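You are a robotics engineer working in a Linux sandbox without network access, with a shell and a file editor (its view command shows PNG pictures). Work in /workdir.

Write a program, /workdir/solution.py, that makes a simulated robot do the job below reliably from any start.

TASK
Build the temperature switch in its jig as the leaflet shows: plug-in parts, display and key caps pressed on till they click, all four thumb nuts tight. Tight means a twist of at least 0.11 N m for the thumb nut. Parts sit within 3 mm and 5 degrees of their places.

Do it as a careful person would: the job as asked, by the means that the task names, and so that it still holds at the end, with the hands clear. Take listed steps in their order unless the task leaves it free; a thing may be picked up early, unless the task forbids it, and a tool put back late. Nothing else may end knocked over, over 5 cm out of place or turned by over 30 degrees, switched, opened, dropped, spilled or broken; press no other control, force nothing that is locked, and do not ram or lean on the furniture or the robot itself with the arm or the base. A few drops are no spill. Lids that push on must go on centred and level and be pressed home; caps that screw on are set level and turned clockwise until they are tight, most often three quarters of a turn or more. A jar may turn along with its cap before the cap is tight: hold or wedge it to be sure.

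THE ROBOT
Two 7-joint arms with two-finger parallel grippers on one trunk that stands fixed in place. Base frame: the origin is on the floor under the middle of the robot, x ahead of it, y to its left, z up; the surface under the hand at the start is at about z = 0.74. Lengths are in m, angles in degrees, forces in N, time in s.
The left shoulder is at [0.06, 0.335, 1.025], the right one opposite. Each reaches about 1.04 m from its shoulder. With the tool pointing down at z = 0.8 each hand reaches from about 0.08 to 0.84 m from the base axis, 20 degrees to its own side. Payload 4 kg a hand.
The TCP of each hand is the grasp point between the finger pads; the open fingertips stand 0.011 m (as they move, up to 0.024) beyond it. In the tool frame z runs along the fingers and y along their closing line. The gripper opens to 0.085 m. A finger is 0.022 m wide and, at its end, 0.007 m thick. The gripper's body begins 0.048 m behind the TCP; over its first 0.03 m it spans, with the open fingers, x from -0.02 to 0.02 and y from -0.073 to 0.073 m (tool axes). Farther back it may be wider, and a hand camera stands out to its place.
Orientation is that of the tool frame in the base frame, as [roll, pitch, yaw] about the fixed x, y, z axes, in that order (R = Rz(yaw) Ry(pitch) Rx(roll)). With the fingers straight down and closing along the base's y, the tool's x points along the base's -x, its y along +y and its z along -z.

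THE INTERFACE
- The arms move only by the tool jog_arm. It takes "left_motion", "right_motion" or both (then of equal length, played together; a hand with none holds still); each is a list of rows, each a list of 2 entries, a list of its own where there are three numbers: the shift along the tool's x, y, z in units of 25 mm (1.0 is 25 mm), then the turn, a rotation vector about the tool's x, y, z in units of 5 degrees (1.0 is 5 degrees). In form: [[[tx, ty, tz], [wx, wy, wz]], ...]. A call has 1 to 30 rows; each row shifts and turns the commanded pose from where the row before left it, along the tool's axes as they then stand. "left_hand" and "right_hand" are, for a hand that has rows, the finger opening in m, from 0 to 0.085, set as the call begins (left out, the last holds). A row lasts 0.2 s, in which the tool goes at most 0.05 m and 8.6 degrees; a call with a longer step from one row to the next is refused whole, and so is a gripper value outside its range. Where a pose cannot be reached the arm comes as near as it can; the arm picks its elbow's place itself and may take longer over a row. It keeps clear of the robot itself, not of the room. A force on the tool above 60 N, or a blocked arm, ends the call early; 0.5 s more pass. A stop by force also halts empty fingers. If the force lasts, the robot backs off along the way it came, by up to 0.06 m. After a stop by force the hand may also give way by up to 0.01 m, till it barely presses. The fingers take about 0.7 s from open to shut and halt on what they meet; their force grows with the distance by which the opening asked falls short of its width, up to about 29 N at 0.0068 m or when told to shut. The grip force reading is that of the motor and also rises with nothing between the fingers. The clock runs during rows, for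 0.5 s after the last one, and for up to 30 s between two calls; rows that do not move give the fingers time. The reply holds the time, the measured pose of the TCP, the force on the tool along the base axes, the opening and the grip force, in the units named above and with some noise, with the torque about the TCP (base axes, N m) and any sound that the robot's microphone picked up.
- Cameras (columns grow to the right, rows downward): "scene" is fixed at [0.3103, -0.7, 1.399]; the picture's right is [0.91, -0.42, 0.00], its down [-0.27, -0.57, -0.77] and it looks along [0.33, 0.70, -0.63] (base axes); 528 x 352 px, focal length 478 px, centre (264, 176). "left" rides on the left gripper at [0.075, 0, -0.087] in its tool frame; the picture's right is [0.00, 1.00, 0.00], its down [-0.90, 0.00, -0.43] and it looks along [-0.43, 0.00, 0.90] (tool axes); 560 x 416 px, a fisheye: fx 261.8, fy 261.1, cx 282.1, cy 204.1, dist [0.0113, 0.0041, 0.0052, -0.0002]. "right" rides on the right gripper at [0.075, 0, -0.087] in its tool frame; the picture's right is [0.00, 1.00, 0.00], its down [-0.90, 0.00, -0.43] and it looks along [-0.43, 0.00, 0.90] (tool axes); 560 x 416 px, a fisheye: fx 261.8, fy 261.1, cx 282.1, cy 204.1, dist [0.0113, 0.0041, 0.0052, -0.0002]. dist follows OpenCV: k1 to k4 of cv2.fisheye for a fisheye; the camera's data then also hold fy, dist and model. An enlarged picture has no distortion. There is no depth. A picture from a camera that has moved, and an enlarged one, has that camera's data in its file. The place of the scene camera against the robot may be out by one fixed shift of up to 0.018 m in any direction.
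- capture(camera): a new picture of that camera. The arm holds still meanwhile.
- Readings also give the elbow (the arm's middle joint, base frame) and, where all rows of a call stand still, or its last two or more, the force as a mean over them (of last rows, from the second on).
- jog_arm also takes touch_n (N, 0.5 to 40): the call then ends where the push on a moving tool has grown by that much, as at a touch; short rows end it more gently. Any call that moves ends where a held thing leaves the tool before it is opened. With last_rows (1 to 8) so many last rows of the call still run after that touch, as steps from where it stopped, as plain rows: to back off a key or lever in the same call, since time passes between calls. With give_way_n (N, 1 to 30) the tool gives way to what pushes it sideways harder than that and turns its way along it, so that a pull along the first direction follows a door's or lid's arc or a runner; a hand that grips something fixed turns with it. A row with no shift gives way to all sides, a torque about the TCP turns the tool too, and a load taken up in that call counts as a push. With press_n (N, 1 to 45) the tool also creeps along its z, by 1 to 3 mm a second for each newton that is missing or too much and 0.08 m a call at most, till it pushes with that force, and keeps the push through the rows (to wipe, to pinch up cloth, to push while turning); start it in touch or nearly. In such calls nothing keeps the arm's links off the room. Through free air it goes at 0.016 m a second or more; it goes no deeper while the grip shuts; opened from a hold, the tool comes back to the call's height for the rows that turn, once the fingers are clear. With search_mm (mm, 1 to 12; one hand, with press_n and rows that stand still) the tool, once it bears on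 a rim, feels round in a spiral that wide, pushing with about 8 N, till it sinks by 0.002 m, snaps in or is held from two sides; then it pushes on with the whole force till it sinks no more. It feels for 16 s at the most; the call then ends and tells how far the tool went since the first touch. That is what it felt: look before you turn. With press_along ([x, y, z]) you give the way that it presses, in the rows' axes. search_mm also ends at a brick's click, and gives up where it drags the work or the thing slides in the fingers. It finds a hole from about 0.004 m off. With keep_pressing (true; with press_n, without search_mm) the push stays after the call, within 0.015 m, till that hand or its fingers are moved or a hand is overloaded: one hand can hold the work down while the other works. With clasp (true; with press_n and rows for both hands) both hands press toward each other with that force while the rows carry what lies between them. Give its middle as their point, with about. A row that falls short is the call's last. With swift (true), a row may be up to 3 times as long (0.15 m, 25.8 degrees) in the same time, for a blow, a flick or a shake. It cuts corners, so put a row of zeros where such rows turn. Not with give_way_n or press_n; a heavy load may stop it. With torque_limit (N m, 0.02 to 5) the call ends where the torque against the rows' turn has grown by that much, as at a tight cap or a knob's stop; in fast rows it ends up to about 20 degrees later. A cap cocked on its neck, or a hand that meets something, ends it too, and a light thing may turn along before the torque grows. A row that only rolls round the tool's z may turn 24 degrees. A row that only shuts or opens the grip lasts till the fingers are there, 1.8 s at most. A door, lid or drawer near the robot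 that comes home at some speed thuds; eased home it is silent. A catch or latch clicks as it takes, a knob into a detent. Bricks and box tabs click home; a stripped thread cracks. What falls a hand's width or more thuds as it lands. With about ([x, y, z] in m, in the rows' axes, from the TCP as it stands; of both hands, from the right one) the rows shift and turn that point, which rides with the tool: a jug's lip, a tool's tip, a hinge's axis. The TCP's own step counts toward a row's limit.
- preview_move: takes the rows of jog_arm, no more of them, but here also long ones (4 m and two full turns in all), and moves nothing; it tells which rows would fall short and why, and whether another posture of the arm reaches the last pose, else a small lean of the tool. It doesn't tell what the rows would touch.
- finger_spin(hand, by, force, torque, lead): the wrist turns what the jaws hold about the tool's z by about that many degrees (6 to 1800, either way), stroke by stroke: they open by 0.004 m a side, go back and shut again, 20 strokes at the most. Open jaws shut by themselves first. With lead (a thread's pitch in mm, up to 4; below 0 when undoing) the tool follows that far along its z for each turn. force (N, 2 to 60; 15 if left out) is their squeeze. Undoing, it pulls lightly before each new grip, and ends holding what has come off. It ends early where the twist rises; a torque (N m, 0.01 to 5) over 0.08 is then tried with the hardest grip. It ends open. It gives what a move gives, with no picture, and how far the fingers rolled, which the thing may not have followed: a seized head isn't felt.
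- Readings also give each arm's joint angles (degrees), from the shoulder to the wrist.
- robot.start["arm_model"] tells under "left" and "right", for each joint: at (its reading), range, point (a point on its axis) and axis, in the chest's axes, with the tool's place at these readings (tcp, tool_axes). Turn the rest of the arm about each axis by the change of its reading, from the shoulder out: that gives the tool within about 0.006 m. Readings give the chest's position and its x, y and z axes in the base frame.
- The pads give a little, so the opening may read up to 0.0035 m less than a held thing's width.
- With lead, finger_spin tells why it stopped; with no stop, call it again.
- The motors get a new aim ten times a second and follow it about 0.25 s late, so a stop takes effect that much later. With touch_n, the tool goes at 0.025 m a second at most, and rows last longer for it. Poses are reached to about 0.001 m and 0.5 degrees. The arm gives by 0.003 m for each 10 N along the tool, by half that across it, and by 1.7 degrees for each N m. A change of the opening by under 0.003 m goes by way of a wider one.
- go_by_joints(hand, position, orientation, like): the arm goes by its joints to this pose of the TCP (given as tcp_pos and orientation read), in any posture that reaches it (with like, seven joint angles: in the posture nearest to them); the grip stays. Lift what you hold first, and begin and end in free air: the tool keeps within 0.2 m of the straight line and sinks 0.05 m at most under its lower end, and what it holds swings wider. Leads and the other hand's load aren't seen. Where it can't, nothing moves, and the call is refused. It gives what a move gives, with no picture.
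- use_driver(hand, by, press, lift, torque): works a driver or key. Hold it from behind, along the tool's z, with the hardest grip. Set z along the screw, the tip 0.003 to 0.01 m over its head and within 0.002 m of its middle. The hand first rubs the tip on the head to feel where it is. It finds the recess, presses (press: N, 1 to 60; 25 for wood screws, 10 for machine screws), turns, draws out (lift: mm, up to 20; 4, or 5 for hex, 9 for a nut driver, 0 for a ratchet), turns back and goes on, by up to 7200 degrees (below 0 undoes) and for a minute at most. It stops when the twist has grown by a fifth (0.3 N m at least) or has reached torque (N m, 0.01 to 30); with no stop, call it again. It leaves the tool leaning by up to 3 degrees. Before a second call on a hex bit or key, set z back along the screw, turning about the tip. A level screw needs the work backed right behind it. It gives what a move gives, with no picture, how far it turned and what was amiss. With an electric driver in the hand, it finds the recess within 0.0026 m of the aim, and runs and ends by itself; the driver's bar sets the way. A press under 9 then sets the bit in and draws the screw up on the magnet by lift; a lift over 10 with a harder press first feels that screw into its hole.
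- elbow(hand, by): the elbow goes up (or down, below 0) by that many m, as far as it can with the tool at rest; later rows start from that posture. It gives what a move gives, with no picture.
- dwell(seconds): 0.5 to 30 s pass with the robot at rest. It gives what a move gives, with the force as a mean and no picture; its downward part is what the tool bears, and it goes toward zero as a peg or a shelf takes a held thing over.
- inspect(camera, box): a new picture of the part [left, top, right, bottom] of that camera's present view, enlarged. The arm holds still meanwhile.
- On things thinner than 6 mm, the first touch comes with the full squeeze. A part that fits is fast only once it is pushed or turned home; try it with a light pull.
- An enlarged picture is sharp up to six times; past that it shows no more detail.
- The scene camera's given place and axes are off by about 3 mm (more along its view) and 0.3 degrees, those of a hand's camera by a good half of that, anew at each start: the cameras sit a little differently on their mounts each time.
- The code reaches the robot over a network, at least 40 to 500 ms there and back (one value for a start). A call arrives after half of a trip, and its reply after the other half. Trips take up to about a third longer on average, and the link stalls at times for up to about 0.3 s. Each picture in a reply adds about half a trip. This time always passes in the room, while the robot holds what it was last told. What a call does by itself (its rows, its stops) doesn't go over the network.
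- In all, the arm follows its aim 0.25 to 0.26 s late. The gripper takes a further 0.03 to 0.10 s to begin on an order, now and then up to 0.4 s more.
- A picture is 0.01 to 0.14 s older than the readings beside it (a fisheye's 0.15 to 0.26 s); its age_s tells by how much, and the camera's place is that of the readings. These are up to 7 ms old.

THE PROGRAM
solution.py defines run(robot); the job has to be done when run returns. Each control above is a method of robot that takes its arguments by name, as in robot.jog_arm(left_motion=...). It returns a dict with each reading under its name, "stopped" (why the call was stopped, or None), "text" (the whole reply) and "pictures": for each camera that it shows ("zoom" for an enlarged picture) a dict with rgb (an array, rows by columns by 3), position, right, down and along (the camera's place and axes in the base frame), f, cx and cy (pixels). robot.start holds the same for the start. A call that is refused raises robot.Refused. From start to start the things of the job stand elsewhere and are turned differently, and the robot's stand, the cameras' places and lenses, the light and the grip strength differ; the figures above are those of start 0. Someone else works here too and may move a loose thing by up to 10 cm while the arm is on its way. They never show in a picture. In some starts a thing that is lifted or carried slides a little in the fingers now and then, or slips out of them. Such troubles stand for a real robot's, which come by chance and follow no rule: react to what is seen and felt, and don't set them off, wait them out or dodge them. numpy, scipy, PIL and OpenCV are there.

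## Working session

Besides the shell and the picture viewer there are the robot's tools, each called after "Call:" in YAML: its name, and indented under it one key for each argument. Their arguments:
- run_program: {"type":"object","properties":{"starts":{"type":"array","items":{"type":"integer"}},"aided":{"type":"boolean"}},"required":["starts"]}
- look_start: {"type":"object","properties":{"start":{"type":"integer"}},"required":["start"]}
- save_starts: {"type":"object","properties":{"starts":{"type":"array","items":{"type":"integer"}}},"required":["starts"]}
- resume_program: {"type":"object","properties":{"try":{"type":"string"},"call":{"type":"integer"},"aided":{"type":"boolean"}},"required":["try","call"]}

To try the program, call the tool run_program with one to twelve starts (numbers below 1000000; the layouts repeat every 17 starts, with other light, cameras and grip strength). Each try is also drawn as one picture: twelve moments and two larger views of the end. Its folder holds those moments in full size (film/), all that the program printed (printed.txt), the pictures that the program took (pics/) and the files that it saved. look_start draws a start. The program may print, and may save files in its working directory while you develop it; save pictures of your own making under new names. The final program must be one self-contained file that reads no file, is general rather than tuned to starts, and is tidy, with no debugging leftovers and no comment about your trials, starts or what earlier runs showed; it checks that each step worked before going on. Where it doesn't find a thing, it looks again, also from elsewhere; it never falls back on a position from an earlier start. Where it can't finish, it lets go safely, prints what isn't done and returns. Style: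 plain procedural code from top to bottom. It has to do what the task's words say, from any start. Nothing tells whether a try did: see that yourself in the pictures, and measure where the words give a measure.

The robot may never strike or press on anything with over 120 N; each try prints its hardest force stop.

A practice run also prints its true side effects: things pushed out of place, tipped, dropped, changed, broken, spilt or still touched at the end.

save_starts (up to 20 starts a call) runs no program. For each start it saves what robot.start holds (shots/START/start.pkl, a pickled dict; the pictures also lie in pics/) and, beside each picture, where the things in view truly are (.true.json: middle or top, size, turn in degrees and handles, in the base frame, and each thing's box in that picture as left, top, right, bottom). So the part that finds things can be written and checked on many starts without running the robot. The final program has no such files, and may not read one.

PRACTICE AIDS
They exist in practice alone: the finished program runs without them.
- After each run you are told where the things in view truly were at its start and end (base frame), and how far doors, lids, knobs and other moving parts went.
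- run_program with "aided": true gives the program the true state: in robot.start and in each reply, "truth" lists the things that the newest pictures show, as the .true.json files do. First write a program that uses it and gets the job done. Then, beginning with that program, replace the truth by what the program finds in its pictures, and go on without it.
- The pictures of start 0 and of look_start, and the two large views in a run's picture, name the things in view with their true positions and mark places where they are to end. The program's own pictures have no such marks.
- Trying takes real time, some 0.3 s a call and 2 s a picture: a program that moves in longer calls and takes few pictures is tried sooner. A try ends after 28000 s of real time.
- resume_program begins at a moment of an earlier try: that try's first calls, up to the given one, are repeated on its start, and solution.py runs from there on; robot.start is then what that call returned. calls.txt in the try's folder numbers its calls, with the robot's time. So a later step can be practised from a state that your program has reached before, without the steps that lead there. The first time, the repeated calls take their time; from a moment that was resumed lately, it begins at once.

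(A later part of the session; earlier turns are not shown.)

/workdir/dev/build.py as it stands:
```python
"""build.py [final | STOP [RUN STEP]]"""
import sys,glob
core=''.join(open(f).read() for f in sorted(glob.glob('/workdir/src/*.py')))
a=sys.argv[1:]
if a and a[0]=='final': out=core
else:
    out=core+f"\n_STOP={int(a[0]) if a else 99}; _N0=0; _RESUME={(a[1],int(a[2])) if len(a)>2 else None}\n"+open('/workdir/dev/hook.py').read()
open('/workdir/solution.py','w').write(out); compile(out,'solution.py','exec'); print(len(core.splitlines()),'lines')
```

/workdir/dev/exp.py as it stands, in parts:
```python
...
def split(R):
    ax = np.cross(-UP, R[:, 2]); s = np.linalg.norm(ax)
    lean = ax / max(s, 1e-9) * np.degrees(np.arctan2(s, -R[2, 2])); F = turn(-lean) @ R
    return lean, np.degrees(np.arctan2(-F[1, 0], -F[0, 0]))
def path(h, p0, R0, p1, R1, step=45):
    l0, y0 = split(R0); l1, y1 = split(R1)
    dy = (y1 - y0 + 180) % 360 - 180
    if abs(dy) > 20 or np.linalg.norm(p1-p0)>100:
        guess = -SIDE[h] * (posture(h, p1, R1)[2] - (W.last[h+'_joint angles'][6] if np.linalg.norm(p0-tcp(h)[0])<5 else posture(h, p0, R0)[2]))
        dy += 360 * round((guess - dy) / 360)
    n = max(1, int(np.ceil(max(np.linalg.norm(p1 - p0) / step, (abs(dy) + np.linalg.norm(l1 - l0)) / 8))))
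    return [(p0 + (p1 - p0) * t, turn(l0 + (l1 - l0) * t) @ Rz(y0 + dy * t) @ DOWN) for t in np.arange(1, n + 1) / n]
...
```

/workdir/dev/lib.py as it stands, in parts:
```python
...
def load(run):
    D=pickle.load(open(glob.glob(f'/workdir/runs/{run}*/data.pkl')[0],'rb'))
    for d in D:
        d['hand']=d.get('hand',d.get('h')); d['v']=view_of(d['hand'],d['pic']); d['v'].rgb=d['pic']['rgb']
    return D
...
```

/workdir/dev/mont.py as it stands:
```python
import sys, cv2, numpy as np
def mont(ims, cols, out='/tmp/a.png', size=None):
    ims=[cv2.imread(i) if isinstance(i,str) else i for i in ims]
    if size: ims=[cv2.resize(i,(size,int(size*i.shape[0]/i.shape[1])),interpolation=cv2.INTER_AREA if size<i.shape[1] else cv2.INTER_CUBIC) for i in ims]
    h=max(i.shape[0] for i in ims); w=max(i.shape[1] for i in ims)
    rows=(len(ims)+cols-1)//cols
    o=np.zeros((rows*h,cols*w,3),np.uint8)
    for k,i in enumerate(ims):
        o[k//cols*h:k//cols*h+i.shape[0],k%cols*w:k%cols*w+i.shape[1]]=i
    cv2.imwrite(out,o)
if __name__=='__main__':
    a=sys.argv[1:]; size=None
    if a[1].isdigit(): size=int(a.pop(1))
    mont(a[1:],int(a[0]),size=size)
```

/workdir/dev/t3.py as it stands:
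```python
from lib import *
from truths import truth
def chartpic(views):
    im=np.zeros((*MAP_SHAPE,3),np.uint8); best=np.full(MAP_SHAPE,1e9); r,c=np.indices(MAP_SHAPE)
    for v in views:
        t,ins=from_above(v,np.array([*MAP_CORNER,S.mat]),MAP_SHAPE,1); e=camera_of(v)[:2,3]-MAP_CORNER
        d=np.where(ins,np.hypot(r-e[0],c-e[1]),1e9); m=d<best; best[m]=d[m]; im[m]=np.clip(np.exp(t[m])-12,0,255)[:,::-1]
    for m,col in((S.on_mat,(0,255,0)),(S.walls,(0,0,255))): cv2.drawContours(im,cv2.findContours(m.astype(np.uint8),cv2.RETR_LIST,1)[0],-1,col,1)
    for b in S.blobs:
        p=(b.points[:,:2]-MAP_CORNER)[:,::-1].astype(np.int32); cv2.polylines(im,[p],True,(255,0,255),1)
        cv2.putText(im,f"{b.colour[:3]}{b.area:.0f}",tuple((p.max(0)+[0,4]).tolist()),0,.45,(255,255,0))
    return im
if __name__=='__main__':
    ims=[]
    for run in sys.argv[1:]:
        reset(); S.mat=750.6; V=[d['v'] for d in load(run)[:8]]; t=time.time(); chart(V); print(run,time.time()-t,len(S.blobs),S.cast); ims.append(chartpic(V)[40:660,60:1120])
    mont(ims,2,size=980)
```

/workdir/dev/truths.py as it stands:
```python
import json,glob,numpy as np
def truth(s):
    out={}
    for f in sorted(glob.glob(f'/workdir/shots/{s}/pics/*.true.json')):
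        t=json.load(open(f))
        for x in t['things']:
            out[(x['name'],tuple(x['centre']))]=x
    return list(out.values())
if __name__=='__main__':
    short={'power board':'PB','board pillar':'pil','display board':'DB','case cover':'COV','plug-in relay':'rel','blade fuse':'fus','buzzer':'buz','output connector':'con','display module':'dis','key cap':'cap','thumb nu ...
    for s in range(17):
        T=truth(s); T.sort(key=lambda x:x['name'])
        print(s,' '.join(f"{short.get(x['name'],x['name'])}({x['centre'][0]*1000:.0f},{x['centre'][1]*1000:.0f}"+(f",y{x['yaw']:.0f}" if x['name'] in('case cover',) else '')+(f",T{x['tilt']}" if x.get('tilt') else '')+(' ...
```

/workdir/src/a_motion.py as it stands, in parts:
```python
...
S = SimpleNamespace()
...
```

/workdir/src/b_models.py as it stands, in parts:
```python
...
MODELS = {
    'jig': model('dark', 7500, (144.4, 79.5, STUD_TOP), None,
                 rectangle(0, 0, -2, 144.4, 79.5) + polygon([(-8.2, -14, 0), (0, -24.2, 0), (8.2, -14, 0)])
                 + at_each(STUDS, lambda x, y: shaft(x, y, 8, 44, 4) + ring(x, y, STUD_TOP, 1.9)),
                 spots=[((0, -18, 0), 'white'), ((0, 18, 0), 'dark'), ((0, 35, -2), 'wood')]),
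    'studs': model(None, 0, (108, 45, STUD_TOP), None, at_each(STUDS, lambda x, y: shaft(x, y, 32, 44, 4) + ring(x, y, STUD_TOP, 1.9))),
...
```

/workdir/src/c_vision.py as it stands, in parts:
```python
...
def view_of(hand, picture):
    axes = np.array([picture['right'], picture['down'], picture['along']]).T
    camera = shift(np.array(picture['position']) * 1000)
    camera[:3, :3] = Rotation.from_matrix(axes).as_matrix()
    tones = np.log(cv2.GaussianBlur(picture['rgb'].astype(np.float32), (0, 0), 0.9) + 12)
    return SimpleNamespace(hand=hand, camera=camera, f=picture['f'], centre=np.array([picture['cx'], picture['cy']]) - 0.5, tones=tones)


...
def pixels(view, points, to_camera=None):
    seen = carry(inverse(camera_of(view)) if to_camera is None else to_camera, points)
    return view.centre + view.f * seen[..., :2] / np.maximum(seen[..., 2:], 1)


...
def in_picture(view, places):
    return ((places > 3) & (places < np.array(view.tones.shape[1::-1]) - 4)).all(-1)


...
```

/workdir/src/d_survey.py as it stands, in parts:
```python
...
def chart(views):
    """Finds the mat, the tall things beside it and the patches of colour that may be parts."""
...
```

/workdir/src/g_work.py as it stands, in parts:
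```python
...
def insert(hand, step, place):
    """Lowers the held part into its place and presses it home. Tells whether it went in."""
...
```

```bash
cd /workdir && python3 dev/build.py 3 && python3 dev/truths.py
```

```text
1224 lines
0 fus(700,311) pil(523,-226) pil(531,-199) pil(537,-78) pil(576,-347) buz(656,307) COV(839,287,y-89,t) dis(673,-56) cap(763,-313) cap(514,130) cap(809,-359,t) cap(651,-234) con(762,12) rel(459,110,T90,t) PB(580,130)
1 fus(727,201) pil(486,-32) pil(765,74) pil(593,-194) pil(591,-225) buz(667,-5) COV(756,353,y15) dis(548,-47) cap(809,-204,t) cap(516,217) cap(590,-139) cap(716,-182) con(722,127) rel(587,419) PB(580,230)
2 fus(660,382) pil(667,137) pil(522,108) pil(523,-95) pil(769,124) buz(693,14) COV(842,381,y-87,t) dis(703,-187) cap(690,64) cap(770,45) cap(497,5) cap(716,-278) con(755,168) rel(505,143) PB(580,230)
3 fus(532,80) pil(810,-147,T116,t) pil(662,-36) pil(778,90) pil(658,-250) buz(488,192) COV(755,230,y-90) dis(529,-94) cap(707,-233) cap(761,-102) cap(636,-16) cap(713,17) con(675,359) rel(827,321,T90,t) PB(580,230)
4 fus(762,268) pil(812,-336,t) pil(753,-39) pil(690,-172) pil(565,-184) buz(668,255) COV(755,130,y-90) dis(520,-38) cap(588,-269) cap(669,-66) cap(532,-93) cap(705,-245) con(667,213) rel(847,265,t) PB(580,130)
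5 fus(653,-93) pil(712,-34) pil(507,-267) pil(559,-162) pil(795,-252) buz(760,77) COV(823,261,y-82,T11,t) dis(771,-106) cap(551,-216) cap(495,-139) cap(741,-421) cap(589,-189) con(530,63) rel(591,273) PB(580,80)
6 fus(494,176) pil(778,97) pil(543,-38) pil(767,10) pil(598,-223) buz(764,146) COV(695,71,y100) dis(811,-219,T17,t) cap(737,-164) cap(779,-265) cap(705,-210) cap(689,-245) con(793,51) rel(810,343,t) PB(580,230)
7 fus(743,264) pil(811,-311,t) pil(732,27) pil(700,-99) pil(707,-42) buz(848,214,T90,t) COV(755,130,y-90) dis(519,-217) cap(625,-247) cap(794,-100) cap(640,-366) cap(510,-149) con(508,181) rel(711,300) PB(580,130)
8 fus(763,246) pil(721,-95) pil(494,-98) pil(537,-59) pil(530,-32) buz(594,314) COV(755,130,y-90) dis(680,-35) cap(516,-157) cap(596,-127) cap(755,-257) cap(499,77) con(575,216) rel(695,295) PB(580,130)
9 fus(563,-89) pil(742,-214) pil(754,-306) pil(761,-420) pil(723,-41) buz(622,164) COV(805,80,y-90) dis(565,13) cap(624,-273) cap(628,-358) cap(618,-325) cap(710,-430) con(863,202,t) rel(764,-130) PB(630,80)
10 fus(510,107) pil(706,-311) pil(647,-126) pil(547,0) pil(616,-400) buz(683,190) COV(755,80,y-90) dis(765,-249) cap(667,-63) cap(569,-290) cap(575,-260) cap(504,-230) con(517,-13) rel(662,276) PB(580,80)
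11 fus(731,54) pil(769,-128) pil(743,-125) pil(656,-70) pil(693,-260) buz(651,107) COV(755,230,y-90) dis(846,389,t) cap(602,-31) cap(784,-202) cap(567,-119) cap(772,146) con(666,148) rel(712,319) PB(580,230)
12 fus(769,160) pil(692,-260) pil(526,-11) pil(668,33) pil(524,41) buz(529,216) COV(672,419,y-170) dis(636,-100) cap(771,-218) cap(782,-111) cap(744,-109) cap(743,-182) con(489,219) rel(524,91) PB(580,230)
13 fus(816,254,t) pil(651,-320) pil(576,-77) pil(651,-11) pil(715,-115) buz(588,380) COV(755,180,y-90) dis(561,-123) cap(738,70) cap(732,-186) cap(673,-179) cap(688,-3) con(740,345) rel(510,136) PB(580,180)
14 fus(712,118) pil(531,-6) pil(716,-44) pil(766,-224) pil(573,-239) buz(661,100) COV(755,230,y-90) dis(490,255) cap(504,132) cap(657,133) cap(753,10) cap(591,-33) con(692,401) rel(705,354) PB(580,230)
15 fus(779,269) pil(500,84) pil(751,41) pil(598,-233) pil(630,-219) buz(704,123) COV(677,412,y-22) dis(490,-62) cap(756,190) cap(786,-76) cap(644,-256) con(778,95) rel(731,244) PB(580,230) nut(535,-139)
16 fus(566,320) pil(711,12) pil(535,-48) pil(654,-160) pil(681,-166) buz(516,122) COV(756,399,y8) dis(733,214) cap(734,-262) cap(507,239) cap(754,-172) cap(740,-4) con(718,257) rel(779,318) PB(580,230)
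```

Call:
run_program:
  starts: [8]
  aided: true

```text
start 8: the program ran to its end; ended at 329 s after 173 calls; force stops 0; side effects: none; picture: runs/016_start8/film.png
truly, at the start (base frame, m): power board middle [0.58, 0.13, 0.763], turned -90.0 degrees; board pillar middle [0.721, -0.095, 0.762], turned 131.0 degrees; board pillar middle [0.494, -0.098, 0.762], turned 47.0 degrees; board pillar middle [0.537, -0.059, 0.762], turned -138.0 degrees; board pillar middle [0.53, -0.032, 0.762], turned -145.0 degrees; display board middle [0.664, 0.13, 0.765], turned -90.0 degrees; case cover middle [0.755, 0.13, 0.771], turned -90.0 degrees; plug-in relay middle [0.695, 0.295, 0.759], turned -30.0 degrees; blade fuse middle [0.763, 0.246, 0.76], turned -42.0 degrees; buzzer middle [0.594, 0.314, 0.758], turned -68.0 degrees; output connector middle [0.575, 0.216, 0.759], turned 147.0 degrees; display module middle [0.68, -0.035, 0.757], turned 57.0 degrees; key cap middle [0.516, -0.157, 0.757], turned 64.0 degrees; key cap middle [0.596, -0.127, 0.757], turned -157.0 degrees; key cap middle [0.755, -0.257, 0.757], turned -25.0 degrees; key cap middle [0.499, 0.077, 0.757], turned 28.0 degrees
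truly, at the end (base frame, m): power board middle [0.59, -0.029, 0.765], turned -90.0 degrees; board pillar middle [0.721, -0.095, 0.762], turned 131.0 degrees; board pillar middle [0.494, -0.098, 0.762], turned 47.0 degrees; board pillar middle [0.537, -0.059, 0.762], turned -138.0 degrees; board pillar middle [0.53, -0.032, 0.762], turned -145.0 degrees; display board middle [0.664, 0.13, 0.765], turned -90.0 degrees; case cover middle [0.755, 0.13, 0.771], turned -90.0 degrees; plug-in relay middle [0.695, 0.295, 0.759], turned -30.0 degrees; blade fuse middle [0.763, 0.246, 0.76], turned -42.0 degrees; buzzer middle [0.59, -0.04, 0.771], turned -135.0 degrees; output connector middle [0.59, -0.064, 0.772], turned 91.0 degrees; display module middle [0.68, -0.035, 0.757], turned 57.0 degrees; key cap middle [0.516, -0.157, 0.757], turned 64.0 degrees; key cap middle [0.596, -0.127, 0.757], turned -157.0 degrees; key cap middle [0.755, -0.257, 0.757], turned -25.0 degrees; key cap middle [0.499, 0.077, 0.757], turned 28.0 degrees
Not done: fuse, relay, pillar, pillar, pillar, pillar, display board, green cap, yellow cap, blue cap, red cap, display, cover, nut, nut, nut, nut
```

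```bash
cd /workdir && cut -c1-260 runs/016_start8/log.txt | grep -v ' look$' | sed -n 1,200p
```

```text
    #1 t4 r r14  [ 431.1 -399.6 1020.8] lean [0.2 0. ] yaw -89.9 F[0.1, -0.3, -0.6] w85.1 j[70.5, 92.9]  
    #2 t8 l r16 {'left_hand': 85.0} [ 649.   144.7 1010.8] lean [0.1 0.1] yaw 90.2 F[0.8, 0.3, -1.5] w85.2 j[91.5, 66.9]  
    #5 t11 l r11 {'left_hand': 85.0} [ 648.6  373.5 1011.7] lean [-0.  0.] yaw 90.1 F[-0.2, 0.3, -0.2] w85.2 j[86.8, 87.8]  
    #8 t15 l r8  [ 433.3  398.9 1018.7] lean [ 0.  -0.1] yaw 90.1 F[-0.4, 0.3, -1.2] w85.2 j[69.9, 95.7]  
    #9 t18 r r13 {'right_hand': 85.0} [ 649.5 -144.8 1007.6] lean [0.2 0. ] yaw -89.8 F[-0.5, 0.1, 1.0] w85.1 j[91.6, 63.5]  
    #12 t22 r r11 {'right_hand': 85.0} [ 650.4 -376.4 1010.2] lean [-0.2 -0.2] yaw -90.2 F[0.0, -0.1, -0.7] w85.1 j[87.8, 83.0]  
  chart [1.3s] [('blue', 128, 595, -128), ('blue', 392, 693, 294), ('blue', 834, 678, -36), ('dark', 115, 670, -23), ('dark', 148, 688, -45), ('dark', 173, 578, 189), ('dark', 206, 663, 189), ('dark', 240, 663, 67), ('dark', 242, 845, 434), ('dark', 257, 581, 
    #15 t28 r r13 {'right_hand': 85.0} [ 659.4 -115.4  863.1] lean [-0.2 -0.2] yaw -90.2 F[0.0, 0.3, -0.4] w85.1 j[73.2, 58.1]  
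    #17 t31 r r9 {'right_hand': 85.0} [556.9 -25.7 865.8] lean [ 0.2 -0.1] yaw -89.8 F[0.9, -0.1, 0.4] w85.1 j[65.3, 44.4]  
  identify [0.7s] ['jig', 'cover'] 2v at [588.34 -32.02 759.6 ] -> jig 0.85 [588.76 -31.6  756.02] tilt 0.0 yaw -89.9
  examine [0.7s] jig -> jig [588.77 -31.6  756.03] tilt 0.0 yaw -89.9
    #19 t36 r r14  [531.2  -6.  872.9] lean [-11.8   0. ] yaw -139.7 F[0.2, 0.1, 0.4] w85.1 j[76.2, -7.3]  
    #21 t40 r r16  [517.7 -90.7 888.3] lean [26.9  0.2] yaw 180.0 F[-0.3, 0.0, 0.0] w85.1 j[42.5, -3.9]  
    #23 t45 r r19  [573.4  30.7 871.2] lean [-0.1  0.3] yaw 104.8 F[-0.9, -0.5, -0.2] w85.1 j[71.7, -103.5]  
    #25 t52 r r26  [ 429.6 -400.6 1020.6] lean [-0.  -0.2] yaw -90.2 F[-0.5, -0.2, 0.0] w85.1 j[69.8, 97.0]  
    #26 t56 l r16 {'left_hand': 85.0} [656.9  53.3 862.5] lean [-0.  0.] yaw 90.1 F[-0.1, 0.5, -0.2] w85.2 j[76.1, 58.0]  
    #28 t59 l r9 {'left_hand': 85.0} [558.9 -34.9 865. ] lean [-0.  0.] yaw 90.1 F[0.5, 0.2, 0.5] w85.2 j[69.4, 45.1]  
    #30 t63 l r14  [532.3 -57.7 872.8] lean [12.  -0.2] yaw 139.7 F[0.4, 0.1, 0.4] w85.2 j[83.1, -6.0]  
    #32 t67 l r16  [517.6  27.4 886.3] lean [-26.9   0. ] yaw 179.7 F[0.2, -1.0, 0.4] w85.2 j[42.0, -4.9]  
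    #34 t72 l r19  [572.5 -94.5 872.1] lean [-0.1 -0.1] yaw -104.8 F[0.4, 0.0, 0.7] w85.2 j[79.1, -106.9]  
  chart [1.4s] [('blue', 129, 594, -127), ('blue', 386, 695, 295), ('blue', 833, 678, -34), ('dark', 128, 689, -13), ('dark', 140, 672, -22), ('dark', 160, 689, -43), ('dark', 190, 580, 190), ('dark', 210, 665, 190), ('dark', 267, 581, 69), ('dark', 286, 663, 
    #36 t80 l r26 {'left_hand': 85.0} [659.8  54.7 861.3] lean [-0.1 -0. ] yaw 90.1 F[-0.7, 0.2, 0.7] w85.2 j[75.7, 60.2]  
    #38 t83 l r9 {'left_hand': 85.0} [561.8 -35.1 861.4] lean [-0.1 -0. ] yaw 90.1 F[0.7, 0.4, 0.6] w85.2 j[68.7, 47.6]  
  set_up [3.9s] [589.75 -30.07 755.85] tilt 0.0 yaw -89.8 {'left': [-1.14, -0.69, 1.36, -0.11, 0.01, -0.3], 'right': [1.8, -1.65, -0.18, -0.02, -0.27, -0.15]}
STEP 0 power board call 39 t 83.2
    #40 t87 l r12 {'left_hand': 85.0} [653.  213.2 860. ] lean [-0.1 -0. ] yaw 90.1 F[-0.2, 0.2, 0.7] w85.2 j[66.2, 71.5]  
    #42 t90 l r9 {'left_hand': 85.0} [549.3 127.6 861.1] lean [-0.1 -0. ] yaw 90.1 F[0.1, -0.2, 0.1] w85.2 j[56.4, 58.5]  
  identify [0.5s] ['power board'] 2v at [580.1  129.73 758.85] -> power board 0.82 [579.74 129.94 758.21] tilt 0.3 yaw -89.9
  examine [0.6s] power board -> power board [579.74 129.93 758.21] tilt 0.0 yaw -89.8 TRUE [('power board', [0.3, 0.1, 4.0], -90.0, 0)]
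  choose_grasp [0.0s] left cost 0.8 direct gap 59 [579.74 129.93 776.75] lean [ 0. -0.] yaw 90.2
    #44 t94 l r9 {'left_hand': 58.8} [579.1 130.  801.2] lean [-0.1 -0. ] yaw 90.1 F[0.3, 0.0, 0.4] w59.1 j[52.0, 59.3]  
    #46 t96 l r8 {'touch_n': 4} [579.7 130.6 776.1] lean [-0.1 -0. ] yaw 90.1 F[1.0, -0.6, -0.7] w59.1 j[48.8, 60.0]  
    #47 t98 l r3 {'left_hand': 0.0} [579.6 130.6 776.3] lean [-0.1 -0. ] yaw 90.1 F[0.5, 0.1, -0.1] w50.9 j[48.8, 60.0]  
    #48 t100 l r4  [580.2 131.5 782.4] lean [-0.1 -0. ] yaw 90.1 F[1.4, 0.6, -0.7] w50.9 j[49.6, 60.2]  
  pick_up [0.0s] True [ 0.68 -0.   17.97] tilt 180.0 yaw 0.0
    #49 t104 l r16  [590.  -29.5 830.1] lean [0.2 0.1] yaw 90.1 F[-0.5, 0.7, -0.2] w50.9 j[68.6, 49.9]  
  measure_in_hand [0.0s] True [ 0.98  0.55 17.91] tilt 179.4 yaw -0.1 agree 0.87 TRUE [('power board', [0.6, 0.4, 4.0], -90.0, 1)]
    #51 t106 l r7  [590.4 -28.6 821.1] lean [ 0.  -0.5] yaw 90.1 F[0.4, -0.4, -0.6] w50.9 j[66.1, 49.6]  
    #52 t108 l r3  [590.5 -28.6 821.2] lean [-0.1 -0.6] yaw 90.1 F[0.3, 0.5, -0.1] w50.9 j[66.1, 49.6]  
    #53 t109 l r3  [590.5 -28.6 821.2] lean [-0.1 -0.6] yaw 90.1 F[-0.4, 0.2, -0.1] w50.9 j[66.1, 49.6]  
    #54 t110 l r3  [590.2 -30.3 821.1] lean [ 0.  -0.5] yaw 90.1 F[-0.2, -0.1, -0.1] w50.9 j[66.3, 49.5]  
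    #55 t112 l r3  [589.7 -29.6 821.5] lean [-0.1 -0.6] yaw 90.1 F[0.2, 0.1, 0.1] w50.9 j[66.2, 49.5]  
    #56 t113 l r3  [589.7 -29.5 821.4] lean [-0.1 -0.6] yaw 90.1 F[-0.4, 0.6, 0.1] w50.9 j[66.2, 49.5]  
    #57 t115 l r3  [590.6 -28.9 820.9] lean [ 0.  -0.5] yaw 90.1 F[0.4, 0.2, -0.5] w50.9 j[66.2, 49.6]  
    #58 t119 l r16 {'touch_n': 4} [589.9 -29.5 778.1] lean [-0.1 -0.5] yaw 90.1 F[0.1, -1.7, 1.0] w50.9 j[61.3, 49.1]  
  insert [0.0s] True clicked False err [-0.25 -0.43 -1.06]
    #59 t120 l r2 {'left_hand': 55.9} [589.9 -29.4 778. ] lean [-0.1 -0.5] yaw 90.1 F[0.1, -0.2, -0.4] w56.8 j[61.4, 49.1]  
    #60 t122 l r8  [589.4 -30.2 841.9] lean [-0.1 -0.5] yaw 90.1 F[-0.1, -0.2, -0.4] w56.8 j[68.7, 49.6]  
    #61 t125 l r9 {'left_hand': 85.0} [658.2  54.4 861.6] lean [-0.1  0.1] yaw 90.0 F[-0.2, -0.3, 0.7] w85.2 j[75.8, 60.2]  
    #63 t128 l r9 {'left_hand': 85.0} [558.5 -33.9 861.4] lean [-0.1  0.1] yaw 90.0 F[-0.3, -0.9, 0.1] w85.2 j[68.3, 47.5]  
  check_assembly [0.3s] power board good True err [-0.3  -0.38 -0.99] tilt 0.2 yaw 0.1 TRUE [('power board', [0.5, 0.6, 3.9], -90.0, 0)] | studs [589.88 -29.9  755.85] tilt 0.0 yaw -89.8 | power board [589.49 -29.58 760.2 ] tilt 0.0 yaw -89.7
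END 0 power board True
STEP 1 connector call 64 t 128.2
    #65 t133 l r14 {'left_hand': 85.0} [646.8 299.7 859.7] lean [-0.1  0.1] yaw 90.0 F[-0.5, -0.1, 0.0] w85.2 j[63.9, 79.0]  
    #67 t136 l r9 {'left_hand': 85.0} [545.8 213.5 861.7] lean [-0.1  0.1] yaw 90.0 F[0.4, 0.4, 0.0] w85.2 j[53.2, 67.7]  
  identify [1.0s] ['connector', 'green cap'] 2v at [575.13 215.71 758.85] -> connector 0.77 [574.88 215.77 749.03] tilt 0.3 yaw -32.4
  examine [1.0s] connector -> connector [575.07 215.77 749.85] tilt 0.0 yaw -32.1 TRUE [('output connector', [-0.1, 0.2, 1.2], 147.0, 0)]
  choose_grasp [0.0s] left cost 0.7 direct gap 28 [575.07 215.77 781.18] lean [-0. -0.] yaw 147.9
    #69 t141 l r15 {'left_hand': 28.0} [574.2 215.6 803.9] lean [ 0. -0.] yaw 147.6 F[-0.3, 1.2, -0.3] w27.7 j[47.7, 20.8]  
    #71 t144 l r8 {'touch_n': 4} [574.2 214.4 780.1] lean [ 0. -0.] yaw 147.6 F[-0.4, -0.7, 0.5] w27.7 j[44.7, 20.7]  
    #72 t145 l r3  [574.9 215.  780.2] lean [ 0. -0.] yaw 147.6 F[0.5, 0.6, 0.1] w27.7 j[44.8, 20.8]  
    #73 t147 l r3 {'left_hand': 0.0} [575.  214.9 780.2] lean [ 0. -0.] yaw 147.6 F[-0.8, 0.2, 0.7] w20.1 j[44.8, 20.8]  
    #74 t149 l r4  [574.5 215.7 787. ] lean [ 0. -0.] yaw 147.5 F[0.4, -0.3, -0.1] w20.1 j[45.5, 20.8]  
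  pick_up [0.0s] True [-0.42  0.   31.06] tilt 180.0 yaw 0.0
    #75 t153 l r19  [589.8 -64.3 808.7] lean [-0.1 -0.2] yaw 90.4 F[0.0, -0.3, -0.8] w20.1 j[69.1, 47.4]  
  measure_in_hand [0.0s] True [-0.37  0.07 31.07] tilt 180.0 yaw 0.0 agree 0.69 TRUE [('output connector', [0.2, -0.0, 1.4], 91.0, 0)]
    #77 t156 l r7  [590.1 -64.5 800.2] lean [-0.1 -0.2] yaw 90.4 F[0.0, -0.4, 0.5] w20.1 j[68.2, 47.4]  
    #78 t157 l r3  [590.1 -64.5 800.3] lean [-0.1 -0.2] yaw 90.4 F[0.4, 0.5, -0.7] w20.1 j[68.2, 47.4]  
    #79 t159 l r3  [589.5 -65.  800.4] lean [-0.1 -0.2] yaw 90.4 F[-0.7, 0.5, 0.4] w20.1 j[68.1, 47.3]  
    #80 t161 l r8 {'touch_n': 4} [589.9 -64.7 793. ] lean [-0.1 -0.1] yaw 90.4 F[0.2, -0.8, 2.4] w20.1 j[67.6, 47.4]  {'heard': 'snap'}
  insert [0.0s] True clicked True err [0.21 0.2  0.13]
    #81 t162 l r2 {'left_hand': 25.1} [590.1 -64.6 791.6] lean [ 0.  -0.1] yaw 90.1 F[0.4, -0.2, -0.2] w24.5 j[67.5, 47.7]  
    #82 t165 l r7  [589.9 -66.  840.7] lean [-0.1 -0.1] yaw 90.1 F[0.4, 0.2, -0.3] w24.5 j[73.3, 48.0]  
    #83 t168 l r11 {'left_hand': 85.0} [658.4  54.9 860.4] lean [-0.1 -0.1] yaw 90.1 F[-0.2, -0.5, 0.5] w85.5 j[75.4, 60.0]  
    #85 t171 l r9 {'left_hand': 85.0} [560.3 -36.2 863.2] lean [-0.1 -0. ] yaw 90.1 F[0.1, -0.2, -1.0] w85.5 j[68.8, 47.3]  
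  check_assembly [0.1s] connector good True err [-0.09 -0.29  0.15] tilt 1.1 yaw -179.4 TRUE [('output connector', [0.1, 0.5, 2.2], 90.0, 0)] | studs [590.07 -29.74 755.85] tilt 0.0 yaw -89.6 | power board [590.13 -29.57 760.01] tilt 0.0 yaw -90.1
END 1 connector True
STEP 2 buzzer call 86 t 171.4
    #87 t175 l r11 {'left_hand': 85.0} [718.4  71.7 862. ] lean [-0.1 -0.1] yaw 90.1 F[-0.1, -0.6, 0.8] w85.5 j[89.3, 66.0]  
    #89 t178 l r9 {'left_hand': 85.0} [658.7 -46.9 863.3] lean [0.3 0.2] yaw 89.7 F[0.3, 0.4, 0.0] w85.5 j[91.0, 56.0]  
  identify [0.2s] ['buzzer'] 2v at [689.09 -43.43 758.85] -> buzzer 0.00 [689.09 -43.43 749.85] tilt 0.0 yaw 0.0
  examine [0.3s] buzzer -> NONE
    #91 t182 l r11 {'left_hand': 85.0} [ 650.8  144.4 1008.9] lean [0.3 0.1] yaw 89.7 F[-0.5, -0.4, 0.3] w85.5 j[91.5, 68.3]  
    #94 t186 l r11 {'left_hand': 85.0} [ 650.2  374.6 1009.2] lean [0. 0.] yaw 89.7 F[-0.1, 0.2, 0.6] w85.5 j[86.5, 89.3]  
    #97 t189 l r8  [ 429.1  400.7 1019. ] lean [-0.1  0.2] yaw 90.3 F[0.4, 0.0, 0.1] w85.5 j[70.0, 96.9]  
    #98 t192 r r13 {'right_hand': 85.0} [ 647.7 -146.2 1008.8] lean [-0.1  0.1] yaw -90.2 F[-0.1, 0.0, -0.3] w85.1 j[90.9, 66.8]  
    #101 t196 r r11 {'right_hand': 85.0} [ 648.6 -374.7 1009.9] lean [-0.1  0.1] yaw -90.2 F[-0.4, -0.1, 0.2] w85.1 j[86.8, 87.7]  
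  chart [1.3s] [('blue', 127, 594, -126), ('blue', 385, 695, 295), ('blue', 827, 678, -34), ('dark', 172, 688, -43), ('dark', 219, 665, 190), ('dark', 281, 663, 68), ('dark', 288, 445, 400), ('dark', 4933, 607, -41), ('dark', 10734, 761, 135), ('green', 182, 4
    #104 t202 r r13 {'right_hand': 85.0} [ 739.6 -139.1  862.5] lean [0.  0.1] yaw -90.2 F[1.0, 0.8, -0.5] w85.1 j[89.5, 71.3]  
    #106 t205 r r9 {'right_hand': 85.0} [658.  -38.4 864.8] lean [-0.2 -0. ] yaw -89.8 F[-0.1, -0.3, -1.0] w85.1 j[77.9, 58.6]  
  identify [0.2s] ['buzzer'] 2v at [688.82 -43.94 758.85] -> buzzer 0.00 [688.82 -43.94 749.85] tilt 0.0 yaw 0.0
  examine [0.3s] buzzer -> NONE
    #108 t210 r r17  [ 427.8 -400.8 1018.3] lean [-0.1 -0.1] yaw -89.8 F[0.3, -0.1, -0.2] w85.1 j[69.5, 97.5]  
    #109 t214 l r15 {'left_hand': 85.0} [734.6 275.8 860.1] lean [-0.1  0.2] yaw 90.2 F[0.3, 0.8, -0.1] w85.5 j[80.1, 81.2]  
    #111 t217 l r9 {'left_hand': 85.0} [638.8 184.3 861. ] lean [0. 0.] yaw 89.8 F[-0.7, 1.1, -0.2] w85.5 j[65.0, 69.3]  
  identify [0.2s] ['buzzer'] 2v at [665.6  190.62 758.85] -> buzzer 0.00 [665.6  190.62 749.85] tilt 0.0 yaw 0.0
  examine [0.3s] buzzer -> NONE
    #113 t220 l r9 {'left_hand': 85.0} [724.1 153.2 863.8] lean [-0. -0.] yaw 89.9 F[0.3, 0.5, 0.0] w85.5 j[82.8, 71.7]  
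    #115 t223 l r9 {'left_hand': 85.0} [633.4  61.7 863.1] lean [0. 0.] yaw 89.8 F[0.0, -1.4, 0.0] w85.5 j[71.0, 59.5]  
  identify [0.2s] ['buzzer'] 2v at [663.14  68.81 758.85] -> buzzer 0.00 [663.14  68.81 749.85] tilt 0.0 yaw 0.0
  examine [0.3s] buzzer -> NONE
    #117 t228 l r16 {'left_hand': 85.0} [524.7 485.8 861.2] lean [-0.1 -0. ] yaw 90.1 F[0.9, 0.1, 0.3] w85.5 j[52.0, 99.8]  
    #119 t231 l r9 {'left_hand': 85.0} [523.5 377.1 862.6] lean [-0.1 -0. ] yaw 90.1 F[0.3, -0.8, 0.6] w85.5 j[49.6, 86.7]  
  identify [0.2s] ['buzzer'] 2v at [445.56 400.97 758.85] -> buzzer 0.00 [445.56 400.97 739.25] tilt 0.0 yaw 0.0
  examine [0.3s] buzzer -> NONE
    #121 t235 l r14 {'left_hand': 85.0} [659.8  56.2 863.1] lean [-0.1 -0. ] yaw 90.1 F[1.0, 0.2, -0.1] w85.5 j[75.8, 60.3]  
    #123 t238 l r9 {'left_hand': 85.0} [558.1 -37.4 861.7] lean [-0.1 -0. ] yaw 90.1 F[0.1, -0.9, -0.3] w85.5 j[68.3, 47.2]  
    #125 t242 l r12 {'left_hand': 85.0} [ 599.   206.3 1011.1] lean [-0.1 -0. ] yaw 90.2 F[0.4, -0.3, 0.4] w85.5 j[81.4, 71.9]  
    #128 t246 l r11 {'left_hand': 85.0} [ 600.   436.7 1011.1] lean [-0.1 -0. ] yaw 90.1 F[-0.5, -0.2, 0.0] w85.5 j[81.2, 96.4]  
    #131 t249 l r7  [ 431.4  399.4 1019.2] lean [-0.1 -0.1] yaw 90.1 F[-0.3, 0.1, -0.1] w85.5 j[69.8, 97.3]  
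    #132 t252 r r11 {'right_hand': 85.0} [ 601.1 -206.1 1012.7] lean [-0.1 -0. ] yaw -89.9 F[0.0, 0.1, -0.7] w85.1 j[82.4, 70.2]  
    #135 t256 r r11 {'right_hand': 85.0} [ 599.5 -436.2 1010.4] lean [-0.1 -0. ] yaw -89.9 F[-0.5, -0.1, 0.5] w85.1 j[81.3, 94.5]  
  chart [1.3s] [('blue', 116, 594, -127), ('blue', 448, 695, 295), ('blue', 819, 678, -34), ('dark', 138, 596, 316), ('dark', 153, 694, 282), ('dark', 188, 786, 561), ('dark', 361, 683, -14), ('dark', 692, 678, -49), ('dark', 864, 544, 553), ('dark', 1311, 581
    #138 t260 r r7  [ 428.7 -399.9 1017.6] lean [-0.1 -0. ] yaw -89.9 F[-0.8, -0.4, 1.6] w85.1 j[69.5, 96.2]  
    #139 t264 l r15 {'left_hand': 85.0} [763.7 357.  862.3] lean [-0.1 -0. ] yaw 90.1 F[0.4, 0.5, 0.1] w85.5 j[88.1, 89.8]  
    #141 t267 l r9 {'left_hand': 85.0} [663.1 278.4 861.8] lean [-0.1 -0. ] yaw 90.1 F[-0.2, 0.5, 0.5] w85.5 j[66.3, 78.9]  
  identify [0.2s] ['buzzer'] 2v at [694.41 282.37 758.85] -> buzzer 0.00 [694.41 282.37 749.85] tilt 0.0 yaw 0.0
  examine [0.3s] buzzer -> NONE
    #143 t271 l r18 {'left_hand': 85.0} [760.5 504.2 863.2] lean [-0.1 -0.4] yaw 90.2 F[-0.9, 0.8, 0.2] w85.5 j[100.4, 103.8]  
    #145 t276 l r19 {'left_hand': 85.0} [751.  541.5 860. ] lean [ 0.5 -0.3] yaw 89.7 F[0.0, -0.4, 0.2] w85.5 j[99.2, 107.0]  
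  identify [0.2s] ['buzzer'] 2v at [786.07 561.31 758.85] -> buzzer 0.00 [786.07 561.31 739.25] tilt 0.0 yaw 0.0
  examine [0.3s] buzzer -> NONE
    #147 t280 l r13 {'left_hand': 85.0} [664.9 390.8 863.5] lean [-0.  -0.2] yaw 89.8 F[0.1, 0.0, 0.4] w85.5 j[66.7, 89.8]  
    #149 t283 l r9 {'left_hand': 85.0} [566.6 309.  861.4] lean [-0.2  0.2] yaw 89.9 F[0.9, 0.2, -0.4] w85.5 j[54.0, 80.9]  
  identify [0.2s] ['buzzer'] 2v at [596.36 316.09 758.85] -> buzzer 0.74 [593.9  314.13 749.28] tilt 1.2 yaw 19.9
  examine [0.3s] buzzer -> buzzer [593.82 313.95 749.85] tilt 0.0 yaw 37.7 TRUE [('buzzer', [0.2, 0.0, 0.7], -68.0, 0)]
  choose_grasp [0.0s] left cost 0.5 direct gap 20 [593.82 313.95 781.25] lean [ 0. -0.] yaw 157.7
    #151 t288 l r17 {'left_hand': 20.0} [592.8 312.6 805. ] lean [-0.4  0.1] yaw 157.6 F[-0.7, 0.4, -0.6] w19.8 j[48.8, 25.3]  
    #153 t291 l r8 {'touch_n': 4} [592.6 313.8 780.7] lean [-0.4  0.1] yaw 157.6 F[0.7, 0.1, -0.4] w19.8 j[45.8, 25.6]  
    #154 t293 l r3  [594.  313.1 780.9] lean [0.1 0.3] yaw 157.6 F[-0.7, 0.0, 0.4] w19.8 j[46.4, 25.1]  
    #155 t294 l r3 {'left_hand': 0.0} [593.9 313.1 780.9] lean [ 0.3 -0.1] yaw 157.6 F[-0.3, 0.1, 0.5] w11.4 j[45.6, 24.9]  
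    #156 t296 l r4  [593.4 314.  787.3] lean [ 0.3 -0.2] yaw 157.6 F[0.4, 0.2, 0.2] w11.4 j[46.3, 24.9]  
  pick_up [0.0s] True [-0.28 -0.   31.35] tilt 180.0 yaw 0.0
    #157 t301 l r21  [589.8 -40.1 808.7] lean [0.1 0. ] yaw 90.3 F[0.0, 0.5, 0.5] w11.4 j[66.7, 50.4]  
  measure_in_hand [0.0s] True [ 0.31  0.08 31.36] tilt 180.0 yaw 0.0 agree 0.71 TRUE [('buzzer', [0.3, 0.4, 1.2], -135.0, 0)]
    #159 t304 l r7  [590.4 -40.9 798.8] lean [ 0.1 -0. ] yaw 89.8 F[-0.1, -0.8, -0.5] w11.4 j[65.8, 50.8]  
    #160 t305 l r3  [590.7 -41.  800. ] lean [ 0.1 -0. ] yaw 89.8 F[-0.5, 0.0, -0.2] w11.4 j[65.9, 50.8]  
    #161 t306 l r3  [590.6 -40.9 799.9] lean [ 0.1 -0. ] yaw 89.8 F[-0.2, -0.5, 0.2] w11.4 j[65.9, 50.8]  
    #162 t308 l r3  [590.6 -40.9 799.9] lean [ 0.1 -0. ] yaw 89.8 F[-0.6, -0.5, 0.4] w11.4 j[65.9, 50.8]  
    #163 t309 l r3  [590.5 -40.5 800.1] lean [ 0.1 -0. ] yaw 89.8 F[-0.1, 0.2, 0.2] w11.4 j[65.9, 50.8]  
    #164 t311 l r3  [590.6 -40.4 800.3] lean [ 0.1 -0. ] yaw 89.8 F[0.3, -0.3, 0.9] w11.4 j[65.9, 50.8]  
    #165 t312 l r3  [590.6 -40.4 800.3] lean [ 0.1 -0. ] yaw 89.8 F[-1.2, -0.1, -0.2] w11.4 j[65.9, 50.8]  
    #166 t314 l r8 {'touch_n': 4} [589.5 -39.9 793.1] lean [ 0.1 -0. ] yaw 89.8 F[0.2, 0.9, -0.2] w11.4 j[64.9, 50.7] stopped in row 8 (left hand): the force on the tool changed by as much as was asked; the commanded pose now lies on the row's line, as far alo
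  insert [0.0s] True clicked True err [-0.68  0.41  0.13]
    #167 t316 l r2 {'left_hand': 16.4} [589.5 -40.  793. ] lean [ 0.1 -0. ] yaw 89.8 F[0.3, 0.3, 0.2] w17.3 j[64.9, 50.7]  
    #168 t318 l r7  [589.9 -40.8 841.3] lean [ 0.1 -0. ] yaw 89.8 F[-0.3, -1.3, -0.5] w17.3 j[70.6, 51.0]  
    #169 t321 l r9 {'left_hand': 85.0} [658.3  52.5 862.6] lean [ 0.2 -0. ] yaw 89.8 F[-0.6, 0.0, 0.4] w84.9 j[76.1, 61.4]  
    #171 t324 l r9 {'left_hand': 85.0} [559.4 -33.2 861.1] lean [ 0.2 -0. ] yaw 89.8 F[-1.0, 0.7, 0.3] w84.9 j[68.3, 49.2]  
  check_assembly [0.1s] buzzer good True err [-0.42 -0.37  0.42] tilt 1.4 yaw -0.0 TRUE [('power board', [0.6, 11.2, -5.1], -90.0, 0), ('buzzer', [0.6, 0.2, 0.9], -135.0, 0)] | studs [590.15 -29.92 755.85] tilt 0.0 yaw -89.5 | power board [589.66 -29.45 760.57
END 2 buzzer True
    #173 t329 l r18  [ 428.7  404.3 1019.3] lean [-0.1 -0.1] yaw 90.1 F[-0.8, 0.4, -0.1] w84.9 j[69.6, 100.0]  
```

```bash
cd /workdir && ls runs/016_start8 runs/016_start8/pics | head -30; cat runs/016_start8/pics/001_zoom.json 2>/dev/null | head -c 600; ls runs/016_start8/pics | wc -l; head -5 runs/016_start8/calls.txt | cut -c1-200; du -sh runs/016_start8; df -h /workdir | tail -1; cat shots/8/pics/000_left.true.json | head -c 900
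```

```text
runs/016_start8:
calls.pkl
calls.txt
film
film.png
log.txt
pics
printed.txt
solution.py
state0.pkl.gz
state1.pkl.gz
state2.pkl.gz

runs/016_start8/pics:
000_left.json
000_left.png
000_right.json
000_right.png
000_scene.json
000_scene.png
004_zoom.json
004_zoom.png
005_zoom.json
005_zoom.png
007_zoom.json
007_zoom.png
008_zoom.json
008_zoom.png
012_zoom.json
012_zoom.png
146
1 3.5 s jog_arm
2 7.5 s jog_arm
3 7.8 s inspect
4 8.3 s inspect
5 11.4 s jog_arm
36M	runs/016_start8
/dev/vda        252G  1.8G   80G   3% /
{"time_s": 0.0, "things": [{"name": "power board", "centre": [0.58, 0.13, 0.763], "size": [0.116, 0.051, 0.007], "yaw": -90.0, "tilt": 0, "foot_top_z": [0.76, 0.767], "box": [237, 204, 304, 230]}, {"name": "board pillar", "centre": [0.721, -0.095, 0.762], "size": [0.01, 0.01, 0.022], "yaw": 131.0, "tilt": 0, "foot_top_z": [0.751, 0.773]}, {"name": "board pillar", "centre": [0.494, -0.098, 0.762], "size": [0.01, 0.01, 0.022], "yaw": 47.0, "tilt": 0, "foot_top_z": [0.751, 0.773], "box": [138, 170, 149, 179]}, {"name": "board pillar", "centre": [0.537, -0.059, 0.762], "size": [0.01, 0.01, 0.022], "yaw": -138.0, "tilt": 0, "foot_top_z": [0.751, 0.773], "box": [161, 191, 170, 201]}, {"name": "board pillar", "centre": [0.53, -0.032, 0.762], "size": [0.01, 0.01, 0.022], "yaw": -145.0, "tilt": 0, "foot_top_z": [0.751, 0.773], "box": [173, 187, 183, 197]}, {"name": "display board", "centre": [0.6
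```

```bash
cd /workdir && sed -n 6,14p runs/016_start8/calls.txt; ls runs/016_start8/pics | grep zoom.png | head -12 | tr '\n' ' '; cat >> dev/lib.py <<'EOF'
import gzip
class Run:
    """Pictures and states of a run made with the hook."""
    def __init__(self,name):
        self.dir=glob.glob(f'/workdir/runs/{name}*')[0]
        self.calls=pickle.load(open(self.dir+'/calls.pkl','rb')) if os.path.exists(self.dir+'/calls.pkl') else []
        files=sorted(glob.glob(self.dir+'/pics/*_zoom.png'),key=lambda f:int(os.path.basename(f).split('_')[0])); ins=[c for c in self.calls if c[1]=='inspect']
        self.pics={c[0]:(f,c) for f,c in zip(files[len(files)-len(ins):],ins)}
    def view(self,n):
        f,c=self.pics[n]; j=dict(c[3]['pic']); j['rgb']=cv2.imread(f)[...,::-1].copy(); v=view_of(c[2]['camera'],j); v.rgb=j['rgb']; v.truth=c[3].get('truth',[]); return v
    def views(self,a,b): return [self.view(n) for n in self.pics if a<=n<=b]
    def reply(self,n): S.reply=[c[3] for c in self.calls if c[0]<=n and c[1]!='inspect'][-1]
    def state(self,i):
        n,state=pickle.load(gzip.open(f'{self.dir}/state{i}.pkl.gz')); vars(S).update(state)
        S.built=[(MODELS[a],T) for a,T in S.built]; S.wall_distance=S.wall_distance.astype(np.float32)
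        for v in S.assembly_views: v.tones=v.tones.astype(np.float32)
EOF
sed -i 's/(S.walls,(0,0,255))/(S.wall_distance<0,(0,0,255))/' dev/t3.py
cat > /tmp/q.py <<'EOF'
import sys; sys.path.insert(0,'/workdir/dev')
from t3 import *
R=Run('016'); R.state(0); V=R.views(1,14); chart(V)
im=chartpic(V)[80:640,150:1100]
ims=[]
for v in V+R.views(92,103)+R.views(126,137):
    p=pixels(v,np.array([594,314,762.]))
    if in_picture(v,p): ims.append(cv2.resize(cv2.getRectSubPix(v.rgb[...,::-1].copy(),(60,60),tuple(p.astype(float))),(236,236),interpolation=cv2.INTER_CUBIC))
row=np.hstack(ims)[:,:950]; row=np.pad(row,((0,0),(0,950-row.shape[1]),(0,0)))
cv2.imwrite('/tmp/a.png',np.vstack([im,row])); print(len(ims),V[0].rgb.shape)
EOF
python3 /tmp/q.py
```

```text
6 11.7 s inspect
7 12.2 s inspect
8 14.7 s jog_arm
9 18.1 s jog_arm
10 18.4 s inspect
11 18.9 s inspect
12 22.1 s jog_arm
13 22.4 s inspect
14 22.8 s inspect
004_zoom.png 005_zoom.png 007_zoom.png 008_zoom.png 012_zoom.png 013_zoom.png 016_zoom.png 017_zoom.png 020_zoom.png 022_zoom.png 025_zoom.png 027_zoom.png 4 (560, 560, 3)
```

View /tmp/a.png

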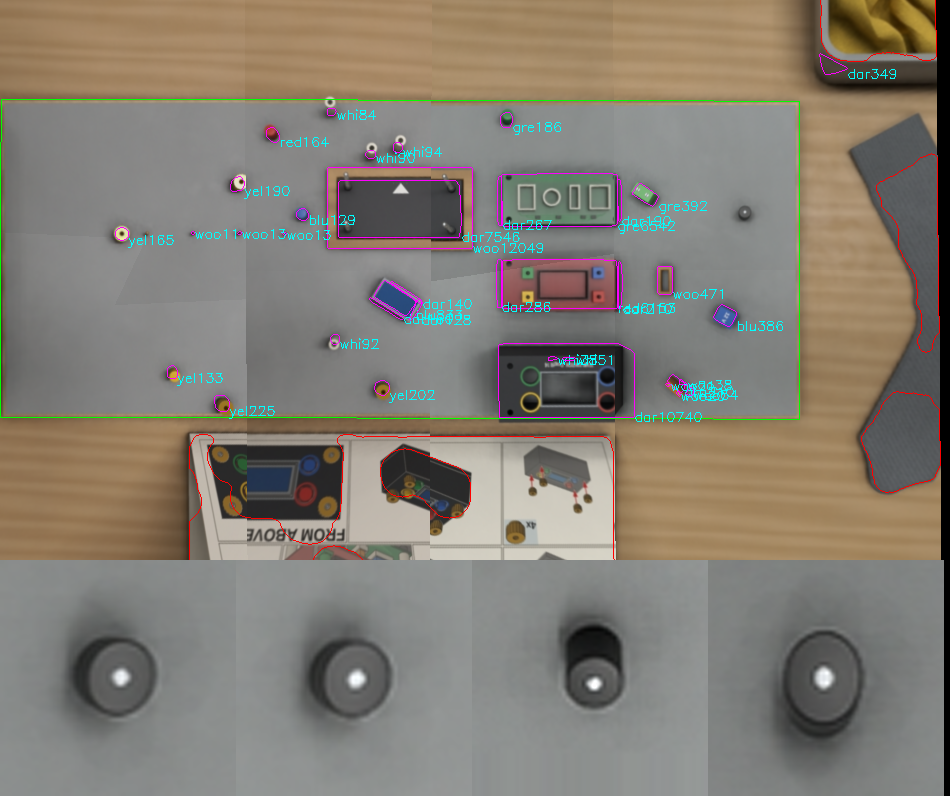

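```bash
cd /workdir && cat > /tmp/q.py <<'EOF'
import sys; sys.path.insert(0,'/workdir/dev')
from lib import *
R=Run('016'); R.state(1)
ims=[]
for n in (66,68,70,76,84,86):
    v=R.view(n); ims.append(cv2.resize(v.rgb[...,::-1],(400,int(400*v.rgb.shape[0]/v.rgb.shape[1])),interpolation=cv2.INTER_AREA)); print(v.rgb.shape)
mont(ims,3)
print([t for t in R.view(86).truth if 'board' in t['name']][:1])
EOF
python3 /tmp/q.py
```

```text
(560, 560, 3)
(560, 560, 3)
(560, 560, 3)
(560, 560, 3)
(560, 560, 3)
(560, 560, 3)
[{'name': 'power board', 'centre': [0.59, -0.029, 0.765], 'size': [0.116, 0.051, 0.007], 'yaw': -90.0, 'tilt': 0, 'foot_top_z': [0.762, 0.769]}]
```

View /tmp/a.png

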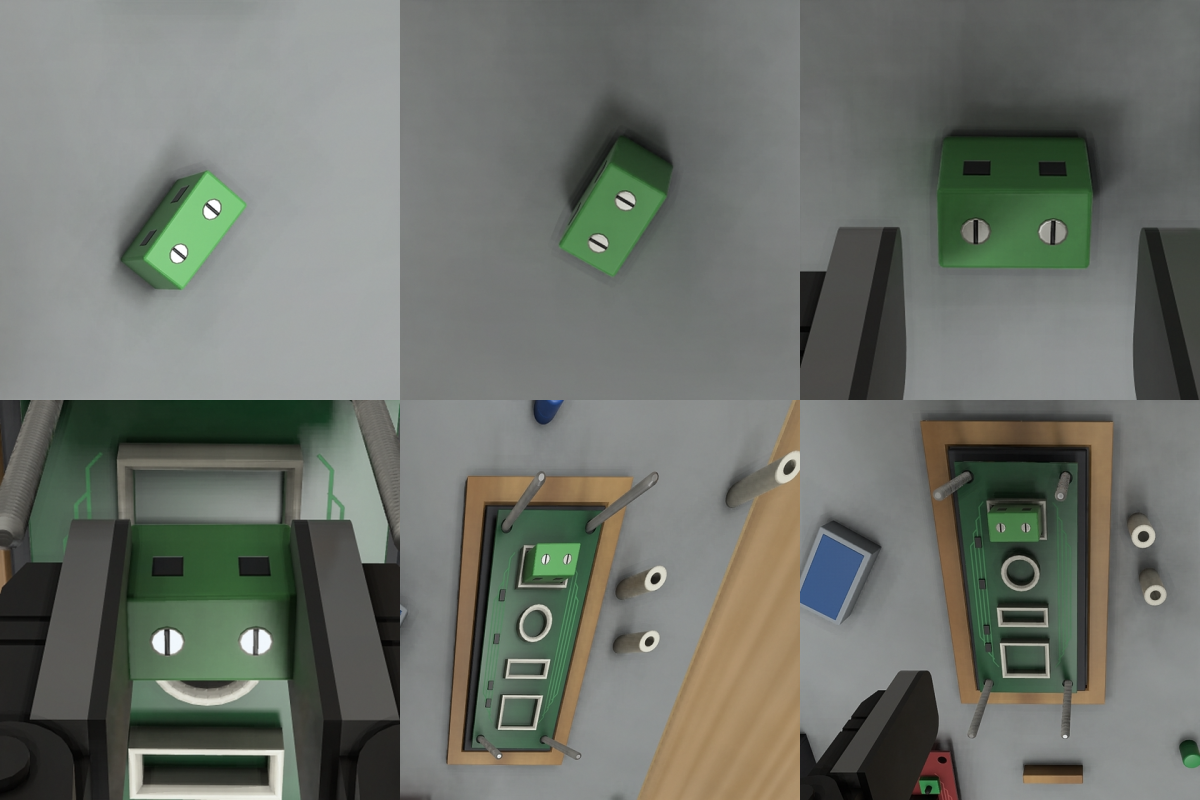

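```bash
cd /workdir && cat > /tmp/q.py <<'EOF'
import sys; sys.path.insert(0,'/workdir/dev')
from lib import *
R=Run('016'); R.state(1)
ims=[]
for n in (84,86,170,172):
    v=R.view(n); p=pixels(v,np.array([590,-58,770.])); ims.append(cv2.resize(cv2.getRectSubPix(v.rgb[...,::-1].copy(),(130,130),tuple(p.astype(float))),(390,390),interpolation=cv2.INTER_CUBIC))
mont(ims,4)
EOF
python3 /tmp/q.py
```

```text
(no output)
```

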